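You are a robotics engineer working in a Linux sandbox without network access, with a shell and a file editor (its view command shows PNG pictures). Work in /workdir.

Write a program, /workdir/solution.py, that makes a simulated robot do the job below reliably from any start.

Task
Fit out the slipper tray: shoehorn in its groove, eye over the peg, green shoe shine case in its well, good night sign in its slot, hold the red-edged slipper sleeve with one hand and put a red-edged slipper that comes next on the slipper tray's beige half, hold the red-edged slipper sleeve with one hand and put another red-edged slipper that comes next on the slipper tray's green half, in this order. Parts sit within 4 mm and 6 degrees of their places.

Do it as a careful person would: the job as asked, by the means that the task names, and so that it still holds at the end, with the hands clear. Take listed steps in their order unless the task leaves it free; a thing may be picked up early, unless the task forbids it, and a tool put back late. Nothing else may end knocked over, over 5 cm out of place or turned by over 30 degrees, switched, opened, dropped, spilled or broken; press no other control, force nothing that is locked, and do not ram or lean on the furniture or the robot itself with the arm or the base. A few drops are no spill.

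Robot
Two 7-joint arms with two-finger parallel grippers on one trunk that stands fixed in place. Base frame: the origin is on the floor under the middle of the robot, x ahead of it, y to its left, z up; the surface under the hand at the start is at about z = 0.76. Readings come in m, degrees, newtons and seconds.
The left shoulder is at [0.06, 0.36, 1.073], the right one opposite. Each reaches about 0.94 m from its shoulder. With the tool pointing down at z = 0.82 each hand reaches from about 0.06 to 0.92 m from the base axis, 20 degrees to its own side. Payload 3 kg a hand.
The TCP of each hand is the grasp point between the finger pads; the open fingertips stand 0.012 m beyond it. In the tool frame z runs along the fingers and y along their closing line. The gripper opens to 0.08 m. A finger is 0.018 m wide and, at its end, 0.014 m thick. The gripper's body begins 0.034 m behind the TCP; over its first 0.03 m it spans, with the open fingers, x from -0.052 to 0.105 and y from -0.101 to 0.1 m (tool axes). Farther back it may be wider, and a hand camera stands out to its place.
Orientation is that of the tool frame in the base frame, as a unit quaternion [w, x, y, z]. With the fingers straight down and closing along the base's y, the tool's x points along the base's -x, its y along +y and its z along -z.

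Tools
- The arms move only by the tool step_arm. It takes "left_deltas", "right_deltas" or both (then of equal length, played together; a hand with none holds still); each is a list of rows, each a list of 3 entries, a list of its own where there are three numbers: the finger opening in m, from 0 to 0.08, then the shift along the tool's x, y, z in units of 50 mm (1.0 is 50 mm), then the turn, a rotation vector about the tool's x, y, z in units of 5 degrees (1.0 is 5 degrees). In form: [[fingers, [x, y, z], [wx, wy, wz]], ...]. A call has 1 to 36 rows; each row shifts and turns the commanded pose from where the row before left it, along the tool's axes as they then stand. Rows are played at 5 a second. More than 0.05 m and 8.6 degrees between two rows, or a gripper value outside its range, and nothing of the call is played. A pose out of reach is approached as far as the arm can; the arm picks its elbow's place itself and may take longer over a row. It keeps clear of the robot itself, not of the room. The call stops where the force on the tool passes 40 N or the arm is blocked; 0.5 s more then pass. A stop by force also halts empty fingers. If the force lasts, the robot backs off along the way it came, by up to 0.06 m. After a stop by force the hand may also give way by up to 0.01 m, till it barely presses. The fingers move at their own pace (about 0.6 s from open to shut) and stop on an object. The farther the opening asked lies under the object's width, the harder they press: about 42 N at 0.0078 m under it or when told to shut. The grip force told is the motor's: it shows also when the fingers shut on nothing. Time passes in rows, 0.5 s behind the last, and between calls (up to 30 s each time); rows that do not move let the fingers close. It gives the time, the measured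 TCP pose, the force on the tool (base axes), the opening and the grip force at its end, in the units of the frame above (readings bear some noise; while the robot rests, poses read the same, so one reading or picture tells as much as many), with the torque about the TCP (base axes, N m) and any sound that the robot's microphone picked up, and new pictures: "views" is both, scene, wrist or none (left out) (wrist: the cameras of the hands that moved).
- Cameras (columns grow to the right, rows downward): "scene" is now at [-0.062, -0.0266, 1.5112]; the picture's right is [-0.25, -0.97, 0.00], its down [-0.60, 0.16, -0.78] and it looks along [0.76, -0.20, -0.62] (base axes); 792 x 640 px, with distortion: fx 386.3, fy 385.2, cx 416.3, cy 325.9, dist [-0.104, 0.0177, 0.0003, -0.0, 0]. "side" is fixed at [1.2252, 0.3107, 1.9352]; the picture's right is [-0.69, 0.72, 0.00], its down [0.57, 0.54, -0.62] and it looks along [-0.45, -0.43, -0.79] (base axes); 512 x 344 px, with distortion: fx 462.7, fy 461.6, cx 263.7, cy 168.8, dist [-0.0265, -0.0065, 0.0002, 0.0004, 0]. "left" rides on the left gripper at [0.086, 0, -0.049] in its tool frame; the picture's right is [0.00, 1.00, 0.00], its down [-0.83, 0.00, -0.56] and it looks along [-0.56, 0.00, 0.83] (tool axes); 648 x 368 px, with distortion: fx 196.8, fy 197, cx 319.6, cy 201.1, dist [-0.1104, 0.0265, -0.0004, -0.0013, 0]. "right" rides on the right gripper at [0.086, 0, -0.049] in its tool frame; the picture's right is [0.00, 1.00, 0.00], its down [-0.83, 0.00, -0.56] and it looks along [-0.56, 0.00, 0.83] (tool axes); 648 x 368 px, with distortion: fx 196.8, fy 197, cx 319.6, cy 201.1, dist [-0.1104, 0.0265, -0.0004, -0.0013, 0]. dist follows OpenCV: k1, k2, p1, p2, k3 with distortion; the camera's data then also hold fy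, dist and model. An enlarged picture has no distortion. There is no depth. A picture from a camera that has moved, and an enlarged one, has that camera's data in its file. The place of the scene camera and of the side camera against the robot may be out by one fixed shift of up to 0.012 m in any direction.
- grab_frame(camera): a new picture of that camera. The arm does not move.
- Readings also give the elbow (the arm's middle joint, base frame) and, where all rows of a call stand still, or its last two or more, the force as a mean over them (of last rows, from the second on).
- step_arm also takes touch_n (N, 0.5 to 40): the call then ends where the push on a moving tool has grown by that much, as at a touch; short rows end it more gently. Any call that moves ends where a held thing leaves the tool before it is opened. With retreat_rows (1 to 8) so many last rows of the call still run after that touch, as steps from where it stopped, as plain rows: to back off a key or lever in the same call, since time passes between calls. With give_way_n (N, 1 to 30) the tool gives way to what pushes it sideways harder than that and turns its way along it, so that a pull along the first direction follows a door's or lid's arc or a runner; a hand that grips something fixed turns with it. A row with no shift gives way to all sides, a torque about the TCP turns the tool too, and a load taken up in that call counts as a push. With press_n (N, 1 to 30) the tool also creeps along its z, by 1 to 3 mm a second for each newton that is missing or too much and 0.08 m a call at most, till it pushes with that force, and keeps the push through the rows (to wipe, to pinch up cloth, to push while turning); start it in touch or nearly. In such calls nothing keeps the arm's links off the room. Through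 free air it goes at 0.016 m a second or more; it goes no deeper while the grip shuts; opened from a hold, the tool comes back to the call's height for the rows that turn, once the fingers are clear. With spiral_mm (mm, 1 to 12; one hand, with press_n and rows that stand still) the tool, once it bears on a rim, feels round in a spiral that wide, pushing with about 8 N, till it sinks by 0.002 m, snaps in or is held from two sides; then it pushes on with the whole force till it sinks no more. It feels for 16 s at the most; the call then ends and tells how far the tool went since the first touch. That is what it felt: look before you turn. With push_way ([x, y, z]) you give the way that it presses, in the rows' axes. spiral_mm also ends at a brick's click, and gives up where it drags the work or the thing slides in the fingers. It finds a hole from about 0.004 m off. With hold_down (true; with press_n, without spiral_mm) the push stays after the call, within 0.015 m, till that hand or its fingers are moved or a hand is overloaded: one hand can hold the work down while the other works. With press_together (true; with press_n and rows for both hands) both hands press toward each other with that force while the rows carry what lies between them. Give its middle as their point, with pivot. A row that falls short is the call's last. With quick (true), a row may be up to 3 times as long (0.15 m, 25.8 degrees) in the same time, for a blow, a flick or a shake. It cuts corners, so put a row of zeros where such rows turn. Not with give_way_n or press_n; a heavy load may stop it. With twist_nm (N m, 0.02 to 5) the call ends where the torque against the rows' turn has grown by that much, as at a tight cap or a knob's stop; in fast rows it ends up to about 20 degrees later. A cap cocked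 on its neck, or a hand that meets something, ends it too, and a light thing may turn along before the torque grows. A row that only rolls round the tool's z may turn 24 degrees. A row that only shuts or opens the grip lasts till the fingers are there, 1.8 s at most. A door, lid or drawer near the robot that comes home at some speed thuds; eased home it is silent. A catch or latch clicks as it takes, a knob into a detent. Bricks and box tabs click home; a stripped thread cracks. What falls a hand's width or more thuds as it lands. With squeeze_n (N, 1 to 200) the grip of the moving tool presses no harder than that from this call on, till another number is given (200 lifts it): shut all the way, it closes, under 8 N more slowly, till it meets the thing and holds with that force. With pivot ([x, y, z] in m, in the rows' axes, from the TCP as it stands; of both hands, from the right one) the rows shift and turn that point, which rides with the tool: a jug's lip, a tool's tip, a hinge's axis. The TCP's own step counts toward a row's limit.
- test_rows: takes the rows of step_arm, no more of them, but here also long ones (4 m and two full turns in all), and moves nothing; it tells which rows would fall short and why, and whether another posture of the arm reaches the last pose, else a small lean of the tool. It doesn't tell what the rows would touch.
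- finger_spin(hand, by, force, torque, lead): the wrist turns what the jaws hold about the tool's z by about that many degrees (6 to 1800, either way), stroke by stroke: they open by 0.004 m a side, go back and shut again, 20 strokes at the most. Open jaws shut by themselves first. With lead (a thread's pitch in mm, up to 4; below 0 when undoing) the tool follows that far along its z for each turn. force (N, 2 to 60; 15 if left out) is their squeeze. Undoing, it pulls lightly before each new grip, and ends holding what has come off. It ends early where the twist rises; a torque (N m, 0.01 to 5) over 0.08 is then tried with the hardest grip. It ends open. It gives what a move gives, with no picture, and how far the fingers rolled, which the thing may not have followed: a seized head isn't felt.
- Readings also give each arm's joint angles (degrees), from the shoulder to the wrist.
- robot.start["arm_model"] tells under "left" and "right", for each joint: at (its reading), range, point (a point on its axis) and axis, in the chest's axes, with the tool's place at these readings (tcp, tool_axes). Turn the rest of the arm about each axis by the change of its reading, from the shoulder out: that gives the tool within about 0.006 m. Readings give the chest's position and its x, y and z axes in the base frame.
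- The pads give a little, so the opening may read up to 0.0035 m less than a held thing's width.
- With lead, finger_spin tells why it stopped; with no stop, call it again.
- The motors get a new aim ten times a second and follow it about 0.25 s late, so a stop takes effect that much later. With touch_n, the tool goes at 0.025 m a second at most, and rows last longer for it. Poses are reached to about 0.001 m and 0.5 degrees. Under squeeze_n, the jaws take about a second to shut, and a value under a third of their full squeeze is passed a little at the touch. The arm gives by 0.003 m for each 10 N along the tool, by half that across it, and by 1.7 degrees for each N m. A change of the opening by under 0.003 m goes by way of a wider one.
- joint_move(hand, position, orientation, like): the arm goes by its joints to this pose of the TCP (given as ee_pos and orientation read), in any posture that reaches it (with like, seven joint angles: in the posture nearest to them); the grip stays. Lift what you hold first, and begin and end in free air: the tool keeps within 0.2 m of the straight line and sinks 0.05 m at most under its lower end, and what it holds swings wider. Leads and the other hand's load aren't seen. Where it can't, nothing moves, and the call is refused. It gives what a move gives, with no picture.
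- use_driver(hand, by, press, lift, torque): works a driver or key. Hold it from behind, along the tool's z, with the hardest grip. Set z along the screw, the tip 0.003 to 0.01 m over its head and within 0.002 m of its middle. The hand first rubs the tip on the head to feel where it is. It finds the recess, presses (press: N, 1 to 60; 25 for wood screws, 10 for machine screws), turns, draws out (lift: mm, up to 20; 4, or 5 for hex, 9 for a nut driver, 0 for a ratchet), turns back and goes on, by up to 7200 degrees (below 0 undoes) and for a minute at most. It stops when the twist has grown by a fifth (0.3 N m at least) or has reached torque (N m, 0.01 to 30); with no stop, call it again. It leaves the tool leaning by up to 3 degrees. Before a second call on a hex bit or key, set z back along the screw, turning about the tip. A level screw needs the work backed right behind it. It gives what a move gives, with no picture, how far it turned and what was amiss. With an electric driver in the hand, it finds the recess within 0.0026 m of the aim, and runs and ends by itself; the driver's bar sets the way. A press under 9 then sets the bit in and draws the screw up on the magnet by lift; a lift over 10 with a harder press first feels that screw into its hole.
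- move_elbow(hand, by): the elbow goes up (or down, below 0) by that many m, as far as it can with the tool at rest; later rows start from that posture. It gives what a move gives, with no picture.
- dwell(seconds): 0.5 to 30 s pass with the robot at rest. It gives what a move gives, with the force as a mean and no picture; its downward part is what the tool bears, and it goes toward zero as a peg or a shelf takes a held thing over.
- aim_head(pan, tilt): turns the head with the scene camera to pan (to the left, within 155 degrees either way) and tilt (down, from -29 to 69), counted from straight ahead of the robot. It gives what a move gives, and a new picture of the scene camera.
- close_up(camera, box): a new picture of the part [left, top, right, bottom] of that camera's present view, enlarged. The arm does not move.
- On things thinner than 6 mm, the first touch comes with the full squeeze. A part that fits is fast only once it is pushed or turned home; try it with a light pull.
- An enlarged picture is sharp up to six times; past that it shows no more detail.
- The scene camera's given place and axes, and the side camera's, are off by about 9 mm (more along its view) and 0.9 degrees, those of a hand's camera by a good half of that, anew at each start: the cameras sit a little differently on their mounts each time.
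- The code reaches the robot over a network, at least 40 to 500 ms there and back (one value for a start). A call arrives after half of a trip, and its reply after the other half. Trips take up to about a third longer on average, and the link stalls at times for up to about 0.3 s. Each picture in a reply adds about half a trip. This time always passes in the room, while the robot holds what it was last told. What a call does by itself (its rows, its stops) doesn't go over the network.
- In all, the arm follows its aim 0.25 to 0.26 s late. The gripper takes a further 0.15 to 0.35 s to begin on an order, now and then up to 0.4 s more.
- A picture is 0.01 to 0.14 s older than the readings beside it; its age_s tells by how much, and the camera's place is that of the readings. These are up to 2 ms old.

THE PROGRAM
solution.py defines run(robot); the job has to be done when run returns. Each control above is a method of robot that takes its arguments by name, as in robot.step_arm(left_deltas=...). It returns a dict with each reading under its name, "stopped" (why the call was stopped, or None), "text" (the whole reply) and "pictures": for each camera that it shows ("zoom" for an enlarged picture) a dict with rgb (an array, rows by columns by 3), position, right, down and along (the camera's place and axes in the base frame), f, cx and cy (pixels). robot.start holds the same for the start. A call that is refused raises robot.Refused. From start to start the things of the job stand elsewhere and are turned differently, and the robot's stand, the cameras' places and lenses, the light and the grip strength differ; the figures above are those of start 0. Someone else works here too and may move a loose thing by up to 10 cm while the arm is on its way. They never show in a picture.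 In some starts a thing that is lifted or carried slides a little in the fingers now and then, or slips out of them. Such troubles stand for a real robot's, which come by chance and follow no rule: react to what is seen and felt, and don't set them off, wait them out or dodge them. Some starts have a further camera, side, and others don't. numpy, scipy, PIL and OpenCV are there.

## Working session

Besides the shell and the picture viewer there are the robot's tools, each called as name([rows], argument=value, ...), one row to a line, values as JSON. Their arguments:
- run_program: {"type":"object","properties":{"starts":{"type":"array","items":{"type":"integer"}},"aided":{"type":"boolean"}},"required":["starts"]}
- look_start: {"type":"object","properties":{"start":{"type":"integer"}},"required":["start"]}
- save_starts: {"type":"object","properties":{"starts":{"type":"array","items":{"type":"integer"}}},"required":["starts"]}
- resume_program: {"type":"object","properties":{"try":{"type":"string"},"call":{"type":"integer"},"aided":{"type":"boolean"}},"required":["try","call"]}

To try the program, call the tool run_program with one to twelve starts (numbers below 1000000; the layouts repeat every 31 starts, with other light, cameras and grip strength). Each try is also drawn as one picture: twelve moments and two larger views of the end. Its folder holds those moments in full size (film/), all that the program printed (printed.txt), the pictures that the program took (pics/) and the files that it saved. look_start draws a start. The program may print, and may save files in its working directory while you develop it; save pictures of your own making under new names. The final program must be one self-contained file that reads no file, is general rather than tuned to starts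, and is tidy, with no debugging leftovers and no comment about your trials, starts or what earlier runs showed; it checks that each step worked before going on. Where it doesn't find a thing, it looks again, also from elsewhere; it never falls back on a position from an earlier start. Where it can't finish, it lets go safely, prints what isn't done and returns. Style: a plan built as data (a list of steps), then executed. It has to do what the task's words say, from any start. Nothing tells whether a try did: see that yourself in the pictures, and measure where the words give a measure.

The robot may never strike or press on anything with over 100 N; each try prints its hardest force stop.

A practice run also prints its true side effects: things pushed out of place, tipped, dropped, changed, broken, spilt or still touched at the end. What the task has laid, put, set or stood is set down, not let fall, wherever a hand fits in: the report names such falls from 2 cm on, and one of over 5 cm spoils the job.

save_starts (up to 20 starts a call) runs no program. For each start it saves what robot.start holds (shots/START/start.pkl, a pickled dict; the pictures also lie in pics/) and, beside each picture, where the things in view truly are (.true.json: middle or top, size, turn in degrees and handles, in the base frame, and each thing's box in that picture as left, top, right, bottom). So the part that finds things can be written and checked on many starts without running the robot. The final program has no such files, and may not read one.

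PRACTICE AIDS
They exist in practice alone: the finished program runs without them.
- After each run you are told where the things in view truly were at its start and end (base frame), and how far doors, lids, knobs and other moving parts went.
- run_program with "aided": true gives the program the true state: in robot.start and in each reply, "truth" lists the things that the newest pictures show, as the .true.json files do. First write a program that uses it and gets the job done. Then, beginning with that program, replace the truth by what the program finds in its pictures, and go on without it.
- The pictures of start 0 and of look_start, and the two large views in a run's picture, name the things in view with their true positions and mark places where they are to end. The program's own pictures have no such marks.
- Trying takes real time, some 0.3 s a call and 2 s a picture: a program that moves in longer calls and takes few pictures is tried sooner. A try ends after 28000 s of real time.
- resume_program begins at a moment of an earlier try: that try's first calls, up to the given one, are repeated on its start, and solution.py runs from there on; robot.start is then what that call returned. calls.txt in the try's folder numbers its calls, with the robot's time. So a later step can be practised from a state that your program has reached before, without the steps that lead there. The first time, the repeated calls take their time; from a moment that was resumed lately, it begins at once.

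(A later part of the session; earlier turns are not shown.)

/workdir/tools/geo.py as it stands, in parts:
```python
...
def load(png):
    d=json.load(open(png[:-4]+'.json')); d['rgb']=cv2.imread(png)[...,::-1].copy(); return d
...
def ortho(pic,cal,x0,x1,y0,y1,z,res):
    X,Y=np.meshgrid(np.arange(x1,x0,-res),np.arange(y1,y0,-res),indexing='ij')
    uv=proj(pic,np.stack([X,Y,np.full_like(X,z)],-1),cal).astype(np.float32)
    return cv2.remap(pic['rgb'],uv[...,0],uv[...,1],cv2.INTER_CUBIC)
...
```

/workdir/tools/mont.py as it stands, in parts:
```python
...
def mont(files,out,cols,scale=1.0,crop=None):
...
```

```bash
cd /workdir; cat tools/cal2.py tools/fit_parts.py tools/mont.py tools/l.sh tools/lastn.sh tools/summ.py; ls runs; for s in 9 11 21 25; do echo == $s; cat runs/019_start$s/log.txt | cut -c1-170; done
```

```text
import sys; sys.path.insert(0,'tools')
from geo import *
import glob
pics=[load(f) for f in sorted(glob.glob('runs/010_start14/pics/*.png'))[5:20]]
th=np.linspace(0,2*np.pi,48,endpoint=False); D=np.stack([np.cos(th),np.sin(th),0*th],-1)
p=np.r_[np.zeros(6),0.759,-0.174,0.89,-0.174,0.765,0.0255,0,0]
for it,w in enumerate([0.007,0.005,0.004,0.003,0.003]):
    obs=[]
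    for pic in pics:
        g=pic['rgb'].astype(float).mean(2)
        for k in (0,1):
            C=np.array([p[6+2*k],p[7+2*k],p[10]]); rs=p[11]+np.linspace(-w,w,41)
            uv=proj(pic,C+D[:,None]*rs[None,:,None],p[:6]); off=p[12:14]; v=samp(g,uv)
            for i in range(48):
                if np.isnan(v[i]).any(): continue
                b=v[i]-max(v[i,0],v[i,-1]); 
                if b.max()<15 or abs(v[i,0]-v[i,-1])>0.3*b.max(): continue
                b=np.clip(b-0.3*b.max(),0,None); q=(uv[i]*b[:,None]).sum(0)/b.sum()
                obs.append((pic,k,i,q))
    def res(p):
        out=[]
        for pic in pics:
            o=[a for a in obs if a[0] is pic]
            if not o: continue
            k=np.array([a[1] for a in o]);i=np.array([a[2] for a in o]);q=np.array([a[3] for a in o])
            C=np.stack([p[6+2*k],p[7+2*k],np.full(len(k),p[10])],-1); P=C+D[i]*p[11]
            u=proj(pic,P,p[:6]); t=proj(pic,P+1e-4*np.cross([0,0,1],D[i]),p[:6])-u; t/=np.linalg.norm(t,axis=1)[:,None]
            e=u-q+(p[12:14] if 'dist' not in pic else 0)
            out.append((e[:,0]*t[:,1]-e[:,1]*t[:,0])*197/pic['f'])
        return np.concatenate(out)
    r=least_squares(res,p,loss='soft_l1',f_scale=0.2,x_scale='jac'); p=r.x
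    print(len(obs),np.median(abs(r.fun)),np.round(p[:3]*1e3,2),np.round(np.degrees(p[3:6]),2),np.round(p[6:],5))
np.save('view/cal14.npy',p[:6])
import sys; sys.path.insert(0,'tools')
from geo import *
from mont import mont
np.set_printoptions(suppress=True,precision=2,linewidth=200)
cal=np.load('view/cal14.npy'); D='runs/010_start14/pics/'
L=lambda *n:[load(D+'%03d_zoom.png'%k) for k in n]
def place(M,x,y,a):
    R=Rot.from_euler('z',a).as_matrix(); return np.c_[M[:,:3]@R.T+[x,y,0.76],M[:,3:]@R.T]
def circ(x,y,z,r,n=24,a0=0,a1=2*np.pi):
    t=np.linspace(a0,a1,n,endpoint=False); return np.c_[x+r*np.cos(t),y+r*np.sin(t),0*t+z,-np.sin(t),np.cos(t),0*t]
out=[]
# horn: origin at eye
def horn(p):
    x,y,a,w,e,l,z,r=p
    return place(np.vstack([rect(-w,w,-l,e,z),circ(0,0,z,r)]),x,y,a)
pics=L(30,33,37,41); p,e=edgefit(pics,horn,[0.488,-0.0115,0,0.011,0.012,0.069,0.016,0.0043],cal,widths=(8,5,3,2,2)); print('horn',p*1e3,e)
out+=[draw(a,horn(p),cal) for a in pics[:3]]
o=ortho(pics[0],cal,0.488-0.025,0.488+0.025,-0.16,0.01,0.77,0.0002); cv2.imwrite('view/b.png',o[...,::-1])
def rr(w,l,r,z):
    return np.vstack([seg((w,-l+r,z),(w,l-r,z)),seg((-w,-l+r,z),(-w,l-r,z)),seg((-w+r,l,z),(w-r,l,z),8),seg((-w+r,-l,z),(w-r,-l,z),8)]+[circ(sx*(w-r),sy*(l-r),z,r,5,a,a+np.pi/2) for sx,sy,a in((1,1,0),(-1,1,np.pi/2),(-1,-1,np.pi),(1,-1,1.5*np.pi))])
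def case(p):
    x,y,a,w,l,r,z=p; return place(rr(w,l,r,z),x,y,a)
pics=L(45,); p,e=edgefit(pics,lambda p:case(np.r_[p,0.024]),[0.546,-0.014,0.087,0.017,0.03,0.01],cal,widths=(8,5,3,2,2)); print('case',p*1e3,e); out+=[draw(a,case(np.r_[p,.024]),cal) for a in pics]
pics=L(45,48,33,37); f=lambda p:place(circ(0,0,p[2],p[3]),p[0],p[1],0); p,e=edgefit(pics,f,[0.546,-0.014,0.026,0.0081],cal,widths=(3,2,1.5,1)); print('ring',p*1e3,e); out+=[draw(a,f(p),cal) for a in pics[:2]]
def sign(p):
    x,y,a,w,t,z=p; return place(rect(-w,w,-t,t,z),x,y,a)
pics=L(52,56,60); p,e=edgefit(pics,sign,[0.614,-0.085,np.radians(-103),0.035,0.0025,0.06],cal,widths=(4,3,2,2)); print('sign',p*1e3,e); out+=[draw(a,sign(p),cal) for a in pics]
p,e=edgefit(pics,sign,[0.614,-0.085,np.radians(-103),0.042,0.018,0.015],cal,widths=(4,3,2,2)); print('holder',p*1e3,e)
mont(out,'view/a.png',3,0.7)
import sys,cv2,numpy as np
def mont(files,out,cols,scale=1.0,crop=None):
    ims=[]
    for f in files:
        im=cv2.imread(f) if isinstance(f,str) else f
        if crop: im=im[crop[1]:crop[3],crop[0]:crop[2]]
        im=cv2.resize(im,None,fx=scale,fy=scale,interpolation=cv2.INTER_CUBIC if scale>1 else cv2.INTER_AREA)
        if isinstance(f,str): cv2.putText(im,f[-32:],(3,12),0,0.4,(0,255,255),1)
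        ims.append(im)
    h=max(i.shape[0] for i in ims);w=max(i.shape[1] for i in ims)
    rows=(len(ims)+cols-1)//cols
    M=np.zeros((rows*h,cols*w,3),np.uint8)
    for k,i in enumerate(ims): M[k//cols*h:k//cols*h+i.shape[0],k%cols*w:k%cols*w+i.shape[1]]=i
    cv2.imwrite(out,M)
if __name__=='__main__':
    mont(sys.argv[4:],sys.argv[1],int(sys.argv[2]),float(sys.argv[3]))
#!/bin/bash
# usage: l.sh n cols scale
R=$(ls -d runs/* | tail -1); echo $R; grep -v "${X:-  sleeve}" $R/log.txt | grep -v '^STOP.*as much as was' | cut -c1-${W:-150}; python3 tools/mont.py view/a.png ${2:-4} ${3:-0.48} $(ls $R/pics/*.png | grep -v '000_\|scene' | tail -${1:-8})
#!/bin/bash
# usage: lastn.sh n cols scale pattern
F=""
for R in $(ls -d runs/* | tail -$1); do echo $R; grep -v "^STOP.*as much as was asked" $R/log.txt | cut -c1-${W:-200}; F="$F $(ls $R/pics/*${4:-zoom}*.png | grep -v '/000_')"; done
python3 tools/mont.py view/a.png $2 $3 $F
import json,glob,pickle,sys
for s in range(31):
    st=pickle.load(open(f'shots/{s}/start.pkl','rb'))
    T={}
    for f in glob.glob(f'shots/{s}/pics/*.true.json'):
        for t in json.load(open(f))['things']:
            T[t['name']]=t
    g=lambda n:(T[n].get('centre',T[n].get('top'))[:2],T[n].get('yaw')) if n in T else None
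    print(s,len(st['pictures']),'horn',g('shoehorn'),'case',g('shoe shine case'),'sign',g('good night sign'),'slv',g('red-edged slipper sleeve')[0],'green',g("slipper tray's green half"),'beige',g("slipper tray's beige half")[0])
004_start4
005_start18
006_start18
007_start18
008_start0
008_start1
008_start2
008_start3
008_start4
008_start5
009_start0
009_start1
009_start2
009_start3
010_start14
011_start14
011_start19
011_start29
012_start29
013_start14
013_start19
013_start29
014_start19
015_start19
016_start14
017_start14
018_start14
019_start10
019_start11
019_start16
019_start21
019_start25
019_start26
019_start30
019_start6
019_start7
019_start9
== 9
survey   r t 2.8 [ 0.6989 -0.2235  1.0834] [ 0.  30.5  0. ] F [0.8, -0.4, -0.1] w 0.0801 0.2 q [7, 54, 9, 31, 0, 125, 14] ez 1.1894
cal      r t 5.5 [ 0.7622 -0.3238  0.9162] [-0.1  0.1  0.1] F [0.5, -0.6, -0.2] w 0.0801 0.1 q [-2, 37, 6, 89, -4, 55, 5] ez 1.2777
cal      r t 9.3 [ 0.8113 -0.349   0.9272] [90.2 10.2 -0.3] F [-0.7, 0.4, -0.5] w 0.0801 0.1 q [-7, 47, 15, 71, -23, 66, -77] ez 1.227
cal      r t 13.1 [ 0.7655 -0.3235  0.8754] [179.8  33.7  -0.5] F [0.3, 0.1, -0.3] w 0.0801 0.0 q [-17, 38, 16, 107, -63, 6, -126] ez 1.2751
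cal      r t 16.1 [ 0.7677 -0.2725  0.8861] [129.8  45.1   0.2] F [-0.1, -0.2, 0.2] w 0.0801 0.1 q [15, 37, -2, 99, -66, 42, -66] ez 1.2731
SHORT 0.0466 57.1
cal      r t 19.2 [ 0.8078 -0.2911  0.8808] [76.7 39.8 -0.1] F [1.0, 0.0, 0.0] w 0.0801 0.0 q [15, 75, -2, 28, -32, 96, -60] ez 1.0749
SHORT 0.0983 84.4
touch    r t 33.8 [ 0.783  -0.295   0.7778] [ 4.1  0.9 -1.7] F [-0.2, 0.7, 0.1] w 0.0001 31.2 q [20, 56, -19, 78, 19, 49, -8] ez 1.1819
press    r t 35.1 [ 0.783  -0.2951  0.7775] [ 4.2  0.7 -1.6] F [-4.3, -1.5, 4.6] w 0.0001 30.9 q [20, 56, -19, 78, 19, 49, -8] ez 1.1819
drawn    r t 37.1 [ 0.7413 -0.2953  0.7775] [ 3.9  0.5 -1.4] F [1.2, -1.2, 3.2] w 0.0001 31.5 q [22, 49, -19, 92, 19, 42, -9] ez 1.2197
survey   r t 41.0 [ 0.7016 -0.2937  1.0321] [ 0.2 33.7  0.2] F [-0.5, 0.7, 0.4] w 0.0802 0.1 q [13, 51, -18, 46, 14, 118, 0] ez 1.2083
[("slipper tray's green half", [0.717, -0.324, 0.765], -91.0), ("slipper tray's beige half", [0.848, -0.326, 0.765], -91.0), ('sign holder', [0.616, -0.157, 0.767], -65.0
SHORT 0.0968 11.4
sleeve   r t 44.6 [ 0.639  -0.0251  0.9557] [33.8 34.1  0.3] F [0.6, -0.5, -0.2] w 0.0802 0.1 q [33, 67, -7, 27, 4, 120, -5] ez 1.1233
shoehorn r t 47.9 [ 0.5416 -0.2646  0.8876] [45. 34. -0.] F [0.0, 0.0, 0.5] w 0.0802 0.1 q [26, 23, -10, 115, -13, 73, -22] ez 1.3327
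shoe shine case r t 50.4 [ 0.6456 -0.2361  0.8946] [45.  34.1  0. ] F [0.3, 0.1, -0.7] w 0.0802 0.1 q [24, 39, -9, 87, -10, 85, -26] ez 1.2671
good night sign r t 53.0 [ 0.6465 -0.1256  0.9151] [45.2 34.5  0.3] F [-0.5, -0.6, 0.8] w 0.0802 0.1 q [29, 47, -5, 70, -8, 96, -19] ez 1.2305
tray     r t 58.5 [ 0.748  -0.3238  0.8743] [1.80e+02 3.03e+01 1.00e-01] F [-0.5, 0.5, -0.1] w 0.0802 0.0 q [-13, 34, 12, 112, -48, 6, -138] ez 1.2905
well     r t 60.9 [ 0.6908 -0.1439  0.8199] [180.3  20.    0.2] F [0.4, -0.2, 0.2] w 0.0802 0.1 q [3, 38, 14, 110, -46, 18, -125] ez 1.2739
peg      r t 64.2 [ 0.836  -0.1476  0.821 ] [179.8  24.7  -0.2] F [0.6, 0.7, 0.2] w 0.0802 0.0 q [2, 58, 17, 76, -41, 28, -138] ez 1.175
peglow   r t 66.2 [ 0.8309 -0.1444  0.7914] [1.799e+02 2.520e+01 1.000e-01] F [-0.4, 0.4, -0.1] w 0.0802 0.0 q [4, 60, 15, 76, -43, 25, -136] ez 1.1592
slot     r t 68.7 [ 0.9252 -0.3265  0.8475] [179.8  34.8  -0.2] F [0.6, 0.4, 0.1] w 0.0802 0.0 q [-11, 67, 21, 61, -39, 22, -156] ez 1.1254
slotlow  r t 70.7 [ 0.9266 -0.3238  0.8083] [179.9  35.3  -0. ] F [-0.1, -0.7, 0.1] w 0.0802 0.1 q [-10, 73, 19, 56, -39, 20, -156] ez 1.0944
settle [0.9 1.1 0.4] [ 0.11 -0.28  0.03]
settle [-0.5  0.6 -0.2] [-0.36  0.45  0.01]
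settle [ 0.5 -0.3  0.2] [0.11 0.2  0.03]
settle [ 0.4 -0.2  0.3] [ 0.03 -0.28 -0.11]
== 11
survey   r t 2.8 [ 0.6922 -0.2183  1.0938] [-0.1 30.9 -0. ] F [-0.6, 0.2, -0.4] w 0.08 0.1 q [8, 51, 6, 35, 2, 124, 14] ez 1.2038
cal      r t 5.7 [ 0.7613 -0.324   0.9129] [-0.1 -0.  -0.1] F [-0.1, 0.6, -0.5] w 0.08 0.0 q [1, 37, 3, 89, -2, 54, 4] ez 1.277
cal      r t 9.7 [ 0.8112 -0.3501  0.9296] [90.3 10.   0.1] F [0.1, 0.4, -0.4] w 0.08 0.1 q [-5, 47, 12, 70, -21, 66, -78] ez 1.2327
cal      r t 13.7 [ 0.7665 -0.324   0.8762] [179.9  34.2  -0.3] F [0.2, -0.1, 0.1] w 0.08 0.1 q [-15, 37, 13, 107, -61, 4, -127] ez 1.2766
cal      r t 16.7 [ 0.7669 -0.2723  0.8867] [130.1  44.9  -0. ] F [0.7, -0.4, -0.1] w 0.08 0.0 q [18, 37, -6, 99, -63, 40, -67] ez 1.2738
SHORT 0.0474 56.4
cal      r t 19.9 [ 0.807  -0.2909  0.8804] [76.  39.5 -0.2] F [-0.3, 0.2, -0.4] w 0.08 0.1 q [16, 77, -4, 25, -30, 97, -61] ez 1.0666
SHORT 0.098 83.4
touch    r t 34.7 [ 0.7841 -0.2967  0.7806] [ 5.5  0.9 -2.1] F [0.8, 1.2, 0.0] w 0.0002 25.7 q [21, 57, -20, 78, 20, 50, -10] ez 1.1811
press    r t 36.2 [ 0.784  -0.2962  0.7777] [ 5.7  0.8 -2. ] F [-3.2, 0.6, 5.4] w 0.0002 26.0 q [20, 57, -20, 78, 20, 49, -10] ez 1.1779
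drawn    r t 38.3 [ 0.742  -0.2963  0.7778] [ 5.5  0.6 -2. ] F [1.5, -0.4, 4.8] w 0.0002 25.5 q [23, 50, -20, 92, 20, 42, -11] ez 1.2142
survey   r t 42.6 [ 0.7024 -0.2935  1.0304] [-0.1 33.8 -0. ] F [0.4, -0.5, -0.9] w 0.0797 0.1 q [14, 52, -20, 45, 16, 119, 0] ez 1.2042
[("slipper tray's green half", [0.717, -0.324, 0.765], -91.0), ("slipper tray's beige half", [0.848, -0.326, 0.765], -91.0), ('sign holder', [0.615, -0.168, 0.767], -64.0
SHORT 0.0951 11.3
sleeve   r t 45.5 [ 0.6373 -0.0242  0.9537] [33.7 34.5  0. ] F [0.4, -0.4, -0.9] w 0.0797 0.0 q [34, 68, -11, 25, 7, 121, -6] ez 1.1135
shoehorn r t 49.2 [ 0.6035 -0.3196  0.889 ] [44.9 33.9 -0.2] F [-0.5, -1.1, -0.1] w 0.0797 0.0 q [26, 30, -17, 105, -12, 74, -30] ez 1.3054
shoe shine case r t 52.0 [ 0.5444 -0.2275  0.8952] [45.  34.3 -0. ] F [0.2, -0.3, 0.0] w 0.0797 0.0 q [32, 24, -12, 112, -10, 76, -21] ez 1.3263
good night sign r t 54.8 [ 0.6465 -0.135   0.9126] [45.1 34.3  0.1] F [0.1, -1.2, 0.2] w 0.0797 0.1 q [31, 46, -10, 72, -6, 94, -21] ez 1.2361
tray     r t 60.5 [ 0.7475 -0.3242  0.8742] [ 1.8e+02  3.0e+01 -1.0e-01] F [0.0, 0.5, -0.4] w 0.0797 0.0 q [-12, 34, 11, 113, -45, 6, -141] ez 1.2898
well     r t 63.3 [ 0.6907 -0.1465  0.8194] [180.   20.1  -0.2] F [0.0, -0.8, 0.8] w 0.0797 0.1 q [6, 37, 11, 111, -42, 16, -127] ez 1.273
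peg      r t 66.3 [ 0.8318 -0.1465  0.8206] [180.3  24.6   0.6] F [-0.2, -0.1, -0.2] w 0.0797 0.1 q [5, 57, 14, 77, -38, 27, -139] ez 1.1787
peglow   r t 68.9 [ 0.8332 -0.1452  0.7915] [179.6  25.4  -0.6] F [0.2, 0.6, 0.0] w 0.0797 0.1 q [5, 60, 13, 75, -39, 24, -138] ez 1.1599
slot     r t 71.5 [ 0.9274 -0.3245  0.8509] [180.   35.    0.2] F [-0.5, 1.0, 0.5] w 0.0797 0.0 q [-10, 67, 18, 60, -36, 22, -158] ez 1.1264
slotlow  r t 74.1 [ 0.927  -0.3229  0.8082] [1.804e+02 3.510e+01 1.000e-01] F [-0.5, 0.1, 0.4] w 0.0797 0.1 q [-9, 72, 18, 56, -36, 20, -158] ez 1.0926
settle [ 0.5 -0.1 -0.6] [-0.18 -0.02 -0.18]
settle [ 0.6 -1.3  0.6] [ 0.37 -0.02  0.36]
settle [-0.3  0.7 -0.5] [-0.18 -0.02 -0.18]
settle [-0.3 -0.6  0.5] [-0.18 -0.02 -0.18]
== 21
survey   r t 2.8 [ 0.6985 -0.2178  1.0825] [ 0.1 30.5  0. ] F [0.7, 0.2, -0.1] w 0.08 0.0 q [8, 55, 7, 30, 1, 125, 14] ez 1.1852
cal      r t 5.1 [ 0.7615 -0.2764  0.9139] [-0.1  0.2 -0.1] F [-0.1, -0.4, -0.1] w 0.08 0.1 q [4, 37, 4, 88, -3, 55, 8] ez 1.2735
cal      r t 8.7 [ 0.8097 -0.2985  0.9299] [90.1  9.8 -0.2] F [-0.7, -0.6, 0.2] w 0.08 0.0 q [-2, 48, 14, 69, -22, 67, -74] ez 1.2246
cal      r t 12.2 [ 0.7662 -0.2736  0.8763] [180.3  34.1   0.4] F [-0.4, 0.4, 0.6] w 0.08 0.0 q [-9, 37, 12, 106, -64, 7, -120] ez 1.2736
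cal      r t 14.8 [ 0.7669 -0.2227  0.8858] [ 1.298e+02  4.490e+01 -1.000e-01] F [0.1, 0.0, 0.2] w 0.08 0.1 q [18, 39, -1, 95, -63, 46, -66] ez 1.267
SHORT 0.0524 62.3
cal      r t 17.3 [ 0.8028 -0.2381  0.881 ] [82.2 40.   0.3] F [0.3, 0.4, -0.3] w 0.08 0.0 q [20, 77, -4, 25, -32, 97, -62] ez 1.0671
SHORT 0.0988 88.9
touch    r t 31.5 [ 0.7825 -0.2488  0.7827] [ 7.9  0.9 -3. ] F [0.2, 0.8, 0.1] w 0.0001 16.5 q [27, 58, -24, 76, 23, 51, -9] ez 1.1746
press    r t 32.8 [ 0.7826 -0.2487  0.7781] [ 8.   0.9 -3. ] F [-2.7, -1.5, 3.7] w 0.0001 16.4 q [27, 59, -24, 76, 23, 51, -9] ez 1.1716
drawn    r t 34.7 [ 0.74   -0.2489  0.778 ] [ 7.8  0.5 -2.8] F [2.5, -0.4, 3.9] w 0.0001 16.5 q [30, 52, -24, 90, 23, 44, -10] ez 1.2115
survey   r t 38.6 [ 0.7036 -0.2434  1.0316] [-0.1 33.9 -0.3] F [-0.2, -0.4, -0.5] w 0.0799 0.1 q [16, 58, -22, 34, 21, 124, 5] ez 1.1741
[("slipper tray's green half", [0.717, -0.274, 0.765], -91.0), ("slipper tray's beige half", [0.848, -0.276, 0.765], -91.0), ('sign holder', [0.624, -0.13, 0.767], -80.0)
SHORT 0.2226 26.3
sleeve   r t 40.6 [ 0.667  -0.093   0.9898] [18.7 34.2 -0. ] F [-0.3, 1.3, -0.7] w 0.0799 0.1 q [27, 66, -17, 25, 16, 124, 2] ez 1.1298
shoehorn r t 43.1 [ 0.532  -0.0807  0.8888] [45.4 34.4  0.3] F [-0.2, -0.4, -0.3] w 0.0799 0.0 q [47, 34, -16, 97, 1, 84, -15] ez 1.2891
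shoe shine case r t 45.3 [ 0.6576 -0.2012  0.8951] [44.9 33.9 -0.2] F [-0.8, 0.1, -0.4] w 0.0799 0.1 q [34, 45, -20, 79, -2, 88, -28] ez 1.2435
good night sign r t 47.5 [ 0.655 -0.098  0.913] [45.  34.3 -0. ] F [-0.1, -0.3, -0.7] w 0.0799 0.0 q [36, 53, -16, 61, 0, 100, -22] ez 1.1983
tray     r t 52.5 [ 0.748  -0.2749  0.8734] [179.7  30.   -0.2] F [-0.6, 0.3, -0.2] w 0.0799 0.0 q [-2, 34, 5, 112, -41, 6, -138] ez 1.2882
well     r t 54.6 [ 0.69   -0.0952  0.8196] [179.9  20.3   0.3] F [-0.3, 0.2, 0.4] w 0.0799 0.1 q [16, 39, 6, 107, -37, 18, -126] ez 1.266
peg      r t 56.8 [ 0.832  -0.0959  0.8189] [ 1.799e+02  2.450e+01 -1.000e-01] F [0.2, -0.3, 0.1] w 0.0799 0.1 q [12, 59, 10, 72, -32, 29, -139] ez 1.1648
peglow   r t 58.4 [ 0.8331 -0.0958  0.7922] [179.8  25.1  -0.2] F [0.3, 0.5, 0.1] w 0.0799 0.2 q [12, 63, 9, 70, -33, 27, -138] ez 1.1457
slot     r t 60.7 [ 0.9275 -0.2746  0.8498] [180.4  34.9  -0. ] F [-0.2, 0.2, -0.2] w 0.0799 0.1 q [-3, 67, 14, 58, -32, 22, -156] ez 1.1223
slotlow  r t 62.3 [ 0.9276 -0.2723  0.8085] [179.9  35.4  -0. ] F [-0.1, -0.3, 0.1] w 0.0799 0.1 q [-2, 73, 12, 54, -32, 20, -155] ez 1.0908
settle [ 0.2 -0.2  0.2] [-0.07 -0.02 -0.14]
settle [0.2 0.  0.6] [ 0.01 -0.02  0.36]
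settle [ 0.2 -0.5  0.1] [ 0.03 -0.02 -0.11]
settle [ 0.1 -0.5 -0. ] [ 0.03 -0.02 -0.11]
== 25
survey   r t 2.9 [ 0.6939 -0.2118  1.0914] [-0.2 30.6 -0.2] F [0.2, -1.1, 0.0] w 0.0798 0.0 q [8, 54, 7, 31, 2, 126, 15] ez 1.1912
cal      r t 5.6 [ 0.7601 -0.3234  0.9143] [0.1 0.2 0.3] F [0.0, -1.0, -0.5] w 0.0798 0.0 q [0, 36, 4, 89, -2, 55, 4] ez 1.2795
cal      r t 9.6 [ 0.8098 -0.3511  0.9318] [89.9 10.1 -0.3] F [-0.3, -0.2, -0.2] w 0.0798 0.0 q [-6, 46, 13, 71, -22, 65, -77] ez 1.2342
cal      r t 13.4 [ 0.7653 -0.3238  0.8757] [ 1.80e+02  3.42e+01 -1.00e-01] F [-0.5, -0.7, -0.7] w 0.0798 0.1 q [-15, 37, 13, 107, -63, 4, -126] ez 1.2721
cal      r t 16.2 [ 0.7674 -0.272   0.8866] [1.301e+02 4.500e+01 1.000e-01] F [-0.6, 0.1, 0.2] w 0.0798 0.0 q [17, 37, -5, 99, -64, 41, -67] ez 1.2722
SHORT 0.0486 56.8
cal      r t 19.1 [ 0.8064 -0.289   0.8791] [76.7 39.6  0.1] F [-0.1, 0.3, -0.9] w 0.0798 0.0 q [16, 79, -7, 22, -28, 98, -62] ez 1.0557
SHORT 0.0968 84.0
touch    r t 33.8 [ 0.7837 -0.2943  0.7786] [ 4.3  0.5 -1.6] F [0.4, -1.4, -0.1] w 0.0 30.0 q [21, 57, -21, 78, 21, 49, -9] ez 1.179
press    r t 35.2 [ 0.7834 -0.2941  0.7776] [ 4.5  0.4 -1.4] F [-1.8, 1.5, 5.7] w 0.0 30.1 q [21, 57, -21, 78, 21, 49, -10] ez 1.1793
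drawn    r t 37.2 [ 0.7417 -0.2944  0.7775] [ 4.2  0.1 -1.5] F [4.1, -0.1, 3.6] w 0.0 30.2 q [24, 50, -21, 92, 22, 42, -10] ez 1.2165
survey   r t 41.2 [ 0.7039 -0.2926  1.0309] [-0.  34.1 -0.1] F [-0.1, -0.5, 0.1] w 0.0798 0.1 q [14, 54, -20, 42, 16, 120, 0] ez 1.1972
[("slipper tray's green half", [0.717, -0.324, 0.765], -91.0), ("slipper tray's beige half", [0.848, -0.326, 0.765], -91.0), ('sign holder', [0.632, -0.169, 0.767], -91.0
SHORT 0.1022 11.9
sleeve   r t 44.3 [ 0.6407 -0.0298  0.9583] [33.3 34.2  0.3] F [-0.1, 0.2, -0.2] w 0.0798 0.1 q [34, 68, -14, 26, 9, 121, -6] ez 1.1168
shoehorn r t 47.2 [ 0.5552 -0.1676  0.8899] [44.7 34.4 -0.5] F [-0.1, 0.2, -0.7] w 0.0798 0.0 q [40, 30, -16, 103, -4, 80, -20] ez 1.303
shoe shine case r t 49.7 [ 0.635  -0.2637  0.8951] [45.1 34.1  0.2] F [0.2, -0.1, 0.4] w 0.0798 0.1 q [31, 37, -19, 92, -6, 81, -30] ez 1.2766
good night sign r t 52.3 [ 0.664  -0.1397  0.9102] [45.2 34.1  0.2] F [0.4, 0.1, -0.4] w 0.0798 0.1 q [33, 50, -14, 67, -2, 96, -24] ez 1.2145
tray     r t 57.5 [ 0.7485 -0.3237  0.8753] [180.3  30.1   0.3] F [0.5, -0.4, -0.3] w 0.0798 0.0 q [-10, 34, 9, 113, -42, 5, -143] ez 1.293
well     r t 60.1 [ 0.6891 -0.1459  0.82  ] [1.797e+02 2.010e+01 1.000e-01] F [0.5, 0.1, 1.3] w 0.0798 0.1 q [9, 37, 8, 112, -39, 16, -129] ez 1.2813
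peg      r t 62.8 [ 0.8319 -0.1474  0.8191] [180.   24.5  -0.3] F [-0.5, -0.3, 0.2] w 0.0798 0.0 q [6, 56, 12, 78, -34, 26, -141] ez 1.1811
peglow   r t 64.8 [ 0.8341 -0.1461  0.7917] [180.   25.1   0.3] F [-1.2, -0.5, -0.7] w 0.0798 0.0 q [7, 60, 11, 75, -36, 24, -139] ez 1.1608
slot     r t 67.3 [ 0.9276 -0.3247  0.8506] [1.803e+02 3.520e+01 1.000e-01] F [0.9, 0.6, 1.2] w 0.0798 0.1 q [-9, 67, 17, 60, -33, 21, -160] ez 1.1267
slotlow  r t 69.4 [ 0.927  -0.3237  0.8072] [179.7  34.8  -0.3] F [1.2, -0.4, 1.1] w 0.0798 0.1 q [-8, 72, 16, 56, -33, 20, -159] ez 1.0936
settle [-0.6  0.7  1.2] [-0.33  0.09 -0.1 ]
settle [ 0.4  0.8 -0.3] [ 0.25 -0.53 -0.04]
settle [ 0.4 -0.2 -0.8] [ 0.25  0.09 -0.04]
settle [-0.5 -0.2  0.3] [-0.25  0.09  0.4 ]
```

View /workdir/start0/pics/000_scene.png

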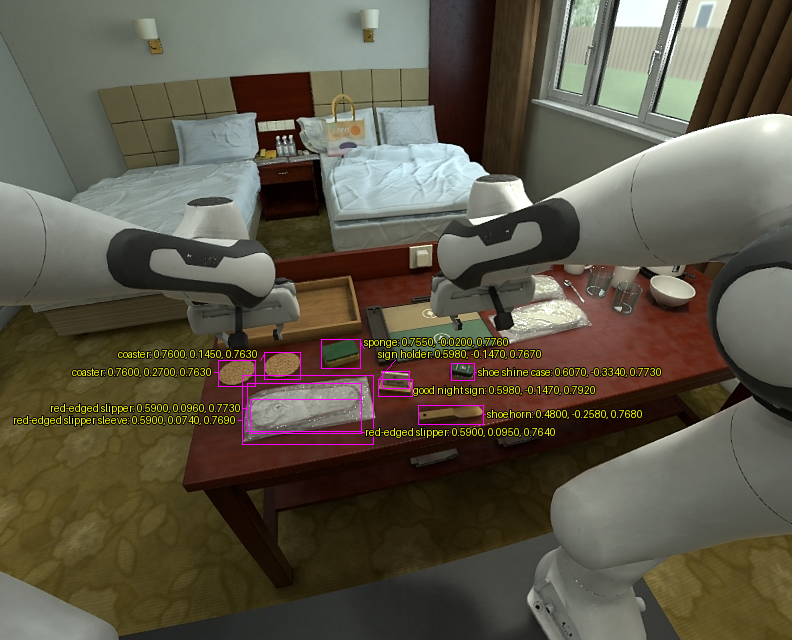

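```bash
cd /workdir; cat > tools/dat.py <<'E'
import pickle,cv2,numpy as np
def dat(s):
    D=pickle.load(open(f'/workdir/data/d{s}.pkl','rb')); out=[]
    for tag,kind,p,pose,truth in D:
        p=dict(p); p['rgb']=cv2.imdecode(p.pop('jpg'),cv2.IMREAD_COLOR); out.append((tag,kind,p,pose,truth))
    return out
E
python3 - <<'E'
import sys; sys.path.insert(0,'tools')
from dat import *; from mont import mont
D=dat(21)
print([(i,d[0],d[1]) for i,d in enumerate(D)])
print({k:v for k,v in D[0][2].items() if k!='rgb'})
print({k:v for k,v in D[9][2].items() if k!='rgb'}, D[9][2]['rgb'].shape)
for t in D[6][4]: print(t)
mont([d[2]['rgb'][...,::-1] for d in D],'view/a.png',4,0.6)
E
```

```text
[(0, 'survey', 'full'), (1, 'cal', 'full'), (2, 'cal', 'full'), (3, 'cal', 'full'), (4, 'cal', 'full'), (5, 'cal', 'full'), (6, 'survey', 'full'), (7, 'sleeve', 'full'), (8, 'shoehorn', 'full'), (9, 'shoehorn', 'zoom'), (10, 'shoe shine case', 'full'), (11, 'shoe shine case', 'zoom'), (12, 'good night sign', 'full'), (13, 'good night sign', 'zoom'), (14, 'tray', 'full'), (15, 'well', 'full'), (16, 'well', 'zoom'), (17, 'peg', 'full'), (18, 'peg', 'zoom'), (19, 'slot', 'full'), (20, 'slot', 'zoom')]
{'position': array([ 0.6497, -0.2187,  1.1688]), 'right': array([-3.5e-03,  1.0e+00,  3.0e-04]), 'down': array([0.9979, 0.0035, 0.0648]), 'along': array([ 6.480e-02,  5.000e-04, -9.979e-01]), 'f': 196.8, 'cx': 319.6, 'cy': 201.1, 'fy': 197.0, 'dist': array([-0.1104,  0.0265, -0.0004, -0.0013,  0.    ]), 'model': 'radial', 'age_s': 0.041}
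{'position': array([ 0.5018, -0.1125,  0.9777]), 'right': array([-0.7094,  0.7048,  0.0026]), 'down': array([ 0.7048,  0.7093, -0.0018]), 'along': array([-3.2e-03,  6.0e-04, -1.0e+00]), 'f': 752.9, 'cx': 319.7, 'cy': 182.4, 'age_s': 0.043} (372, 648, 3)
{'name': 'shoehorn', 'centre': [0.501, -0.11, 0.768], 'size': [0.035, 0.152, 0.016], 'yaw': 145.0, 'tilt': 0, 'foot_top_z': [0.76, 0.776]}
{'name': 'shoe shine case', 'centre': [0.627, -0.231, 0.773], 'size': [0.034, 0.06, 0.026], 'yaw': 171.0, 'tilt': 0, 'foot_top_z': [0.76, 0.786]}
{'name': 'good night sign', 'centre': [0.624, -0.129, 0.792], 'size': [0.07, 0.005, 0.055], 'yaw': -80.0, 'tilt': 0, 'foot_top_z': [0.765, 0.82]}
{'name': 'red-edged slipper', 'centre': [0.59, 0.146, 0.773], 'corners': [[0.623, 0.011, 0.772], [0.63, 0.257, 0.777], [0.55, 0.257, 0.774], [0.557, 0.011, 0.77]], 'top_z': 0.78}
{'name': 'red-edged slipper sleeve', 'centre': [0.59, 0.124, 0.769], 'corners': [[0.663, -0.03, 0.76], [0.663, 0.282, 0.76], [0.517, 0.282, 0.76], [0.517, -0.03, 0.761]], 'top_z': 0.783}
{'name': "slipper tray's beige half", 'top': [0.848, -0.276, 0.765], 'size': [0.304, 0.131], 'yaw': -91.0}
{'name': 'red-edged slipper', 'centre': [0.59, 0.145, 0.764], 'corners': [[0.623, 0.01, 0.763], [0.63, 0.256, 0.765], [0.55, 0.256, 0.765], [0.557, 0.01, 0.763]], 'top_z': 0.77}
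{'name': "slipper tray's green half", 'top': [0.717, -0.274, 0.765], 'size': [0.304, 0.131], 'yaw': -91.0}
{'name': 'slipper tray', 'centre': [0.792, -0.251, 0.775], 'size': [0.36, 0.288, 0.03], 'yaw': -91.0, 'tilt': 0, 'foot_top_z': [0.76, 0.79]}
{'name': 'sign holder', 'centre': [0.624, -0.13, 0.767], 'size': [0.084, 0.036, 0.015], 'yaw': -80.0, 'tilt': 0, 'foot_top_z': [0.76, 0.775]}
{'name': 'sponge', 'centre': [0.755, 0.03, 0.776], 'corners': [[0.792, -0.009, 0.763], [0.777, 0.079, 0.763], [0.718, 0.069, 0.763], [0.733, -0.019, 0.777]], 'top_z': 0.792}
{'name': 'coaster', 'centre': [0.76, 0.32, 0.763], 'size': [0.1, 0.1, 0.006], 'yaw': -90.0, 'tilt': 0, 'foot_top_z': [0.76, 0.766]}
```

View /workdir/view/a.png

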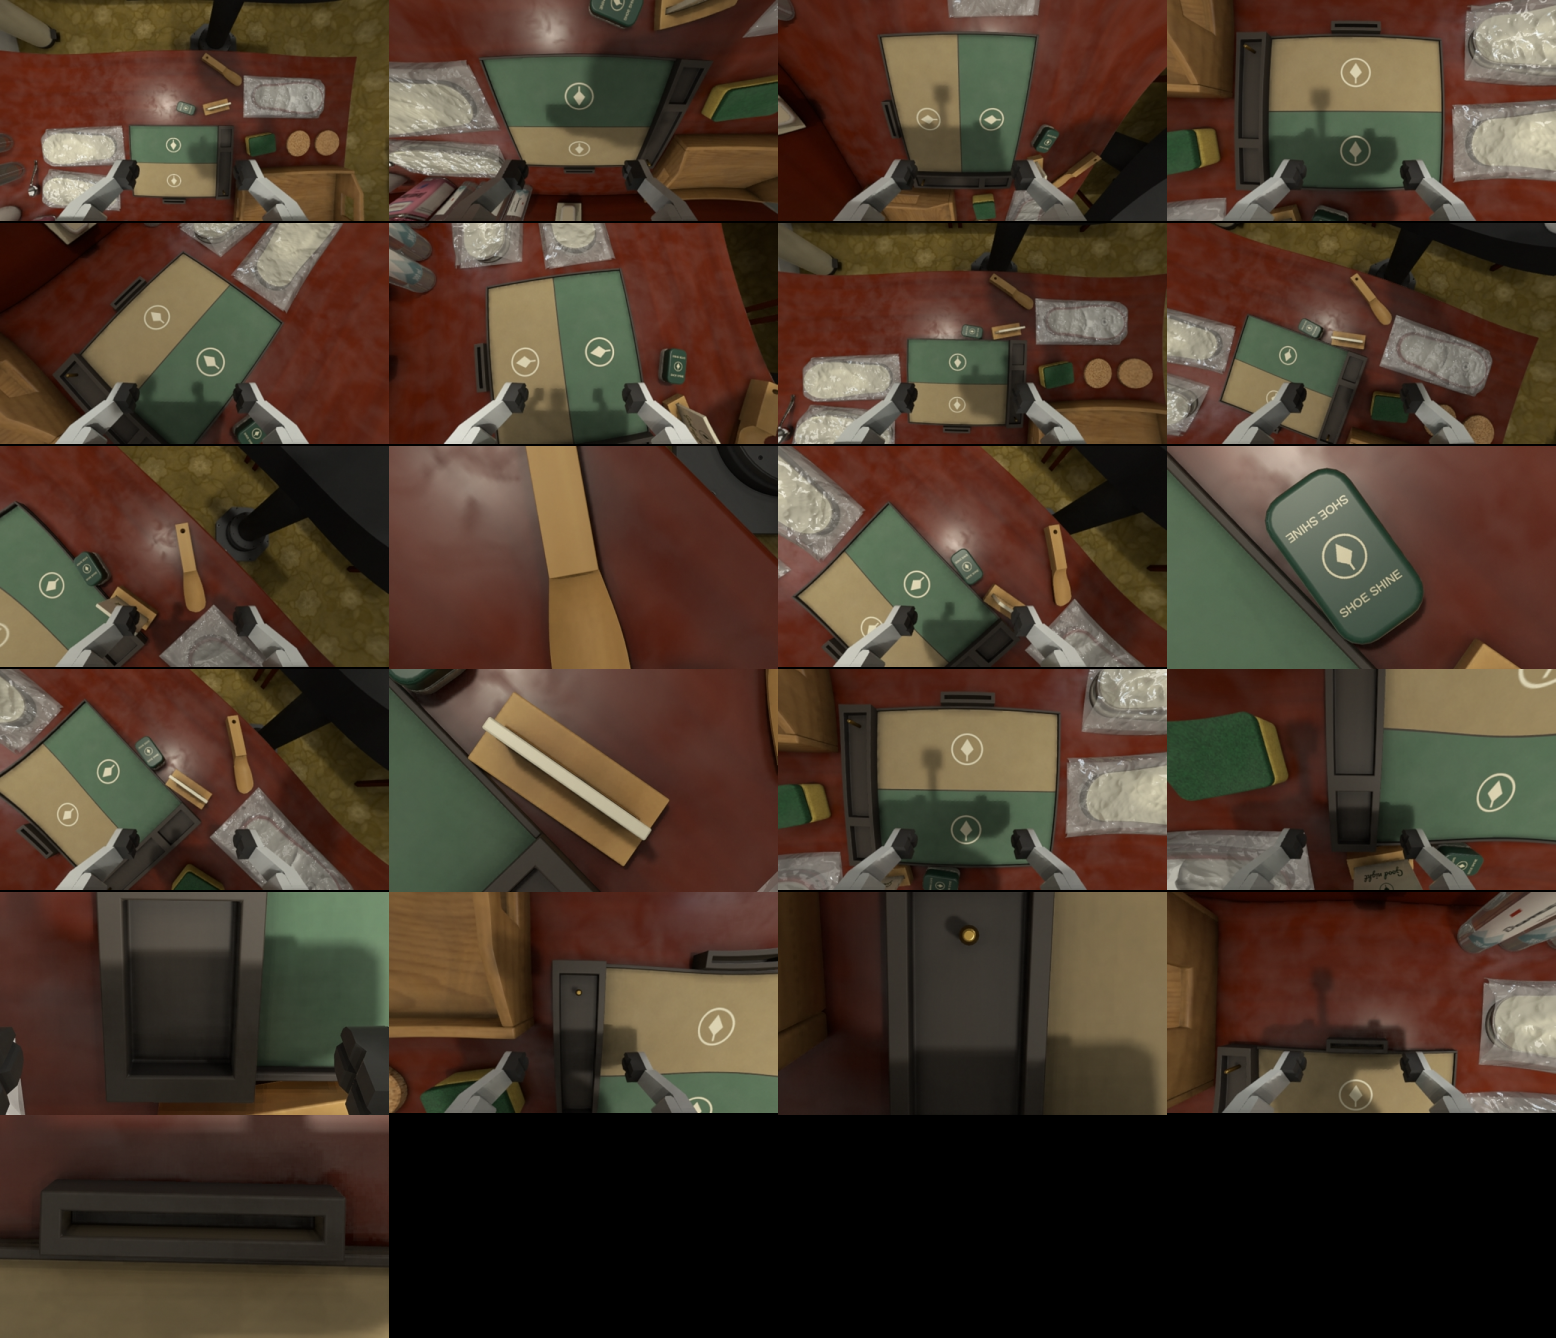

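```bash
cd /workdir; python3 - <<'E'
import sys; sys.path.insert(0,'tools')
from dat import *; from mont import mont; from geo import *
out=[]
for s in (6,7,9,10,11,16,21,25,26,30):
    D=dat(s); p=D[6][2]
    T={t['name']:t for d in D[6:7] for t in d[4]}
    y=T["slipper tray's green half"]['top'][1]
    o=ortho(p,np.zeros(6),0.40,0.96,y-0.25,y+0.6,0.772,0.0017); out.append(o[...,::-1])
mont(out,'view/a.png',3,1.0)
E
```

```text
(no output)
```

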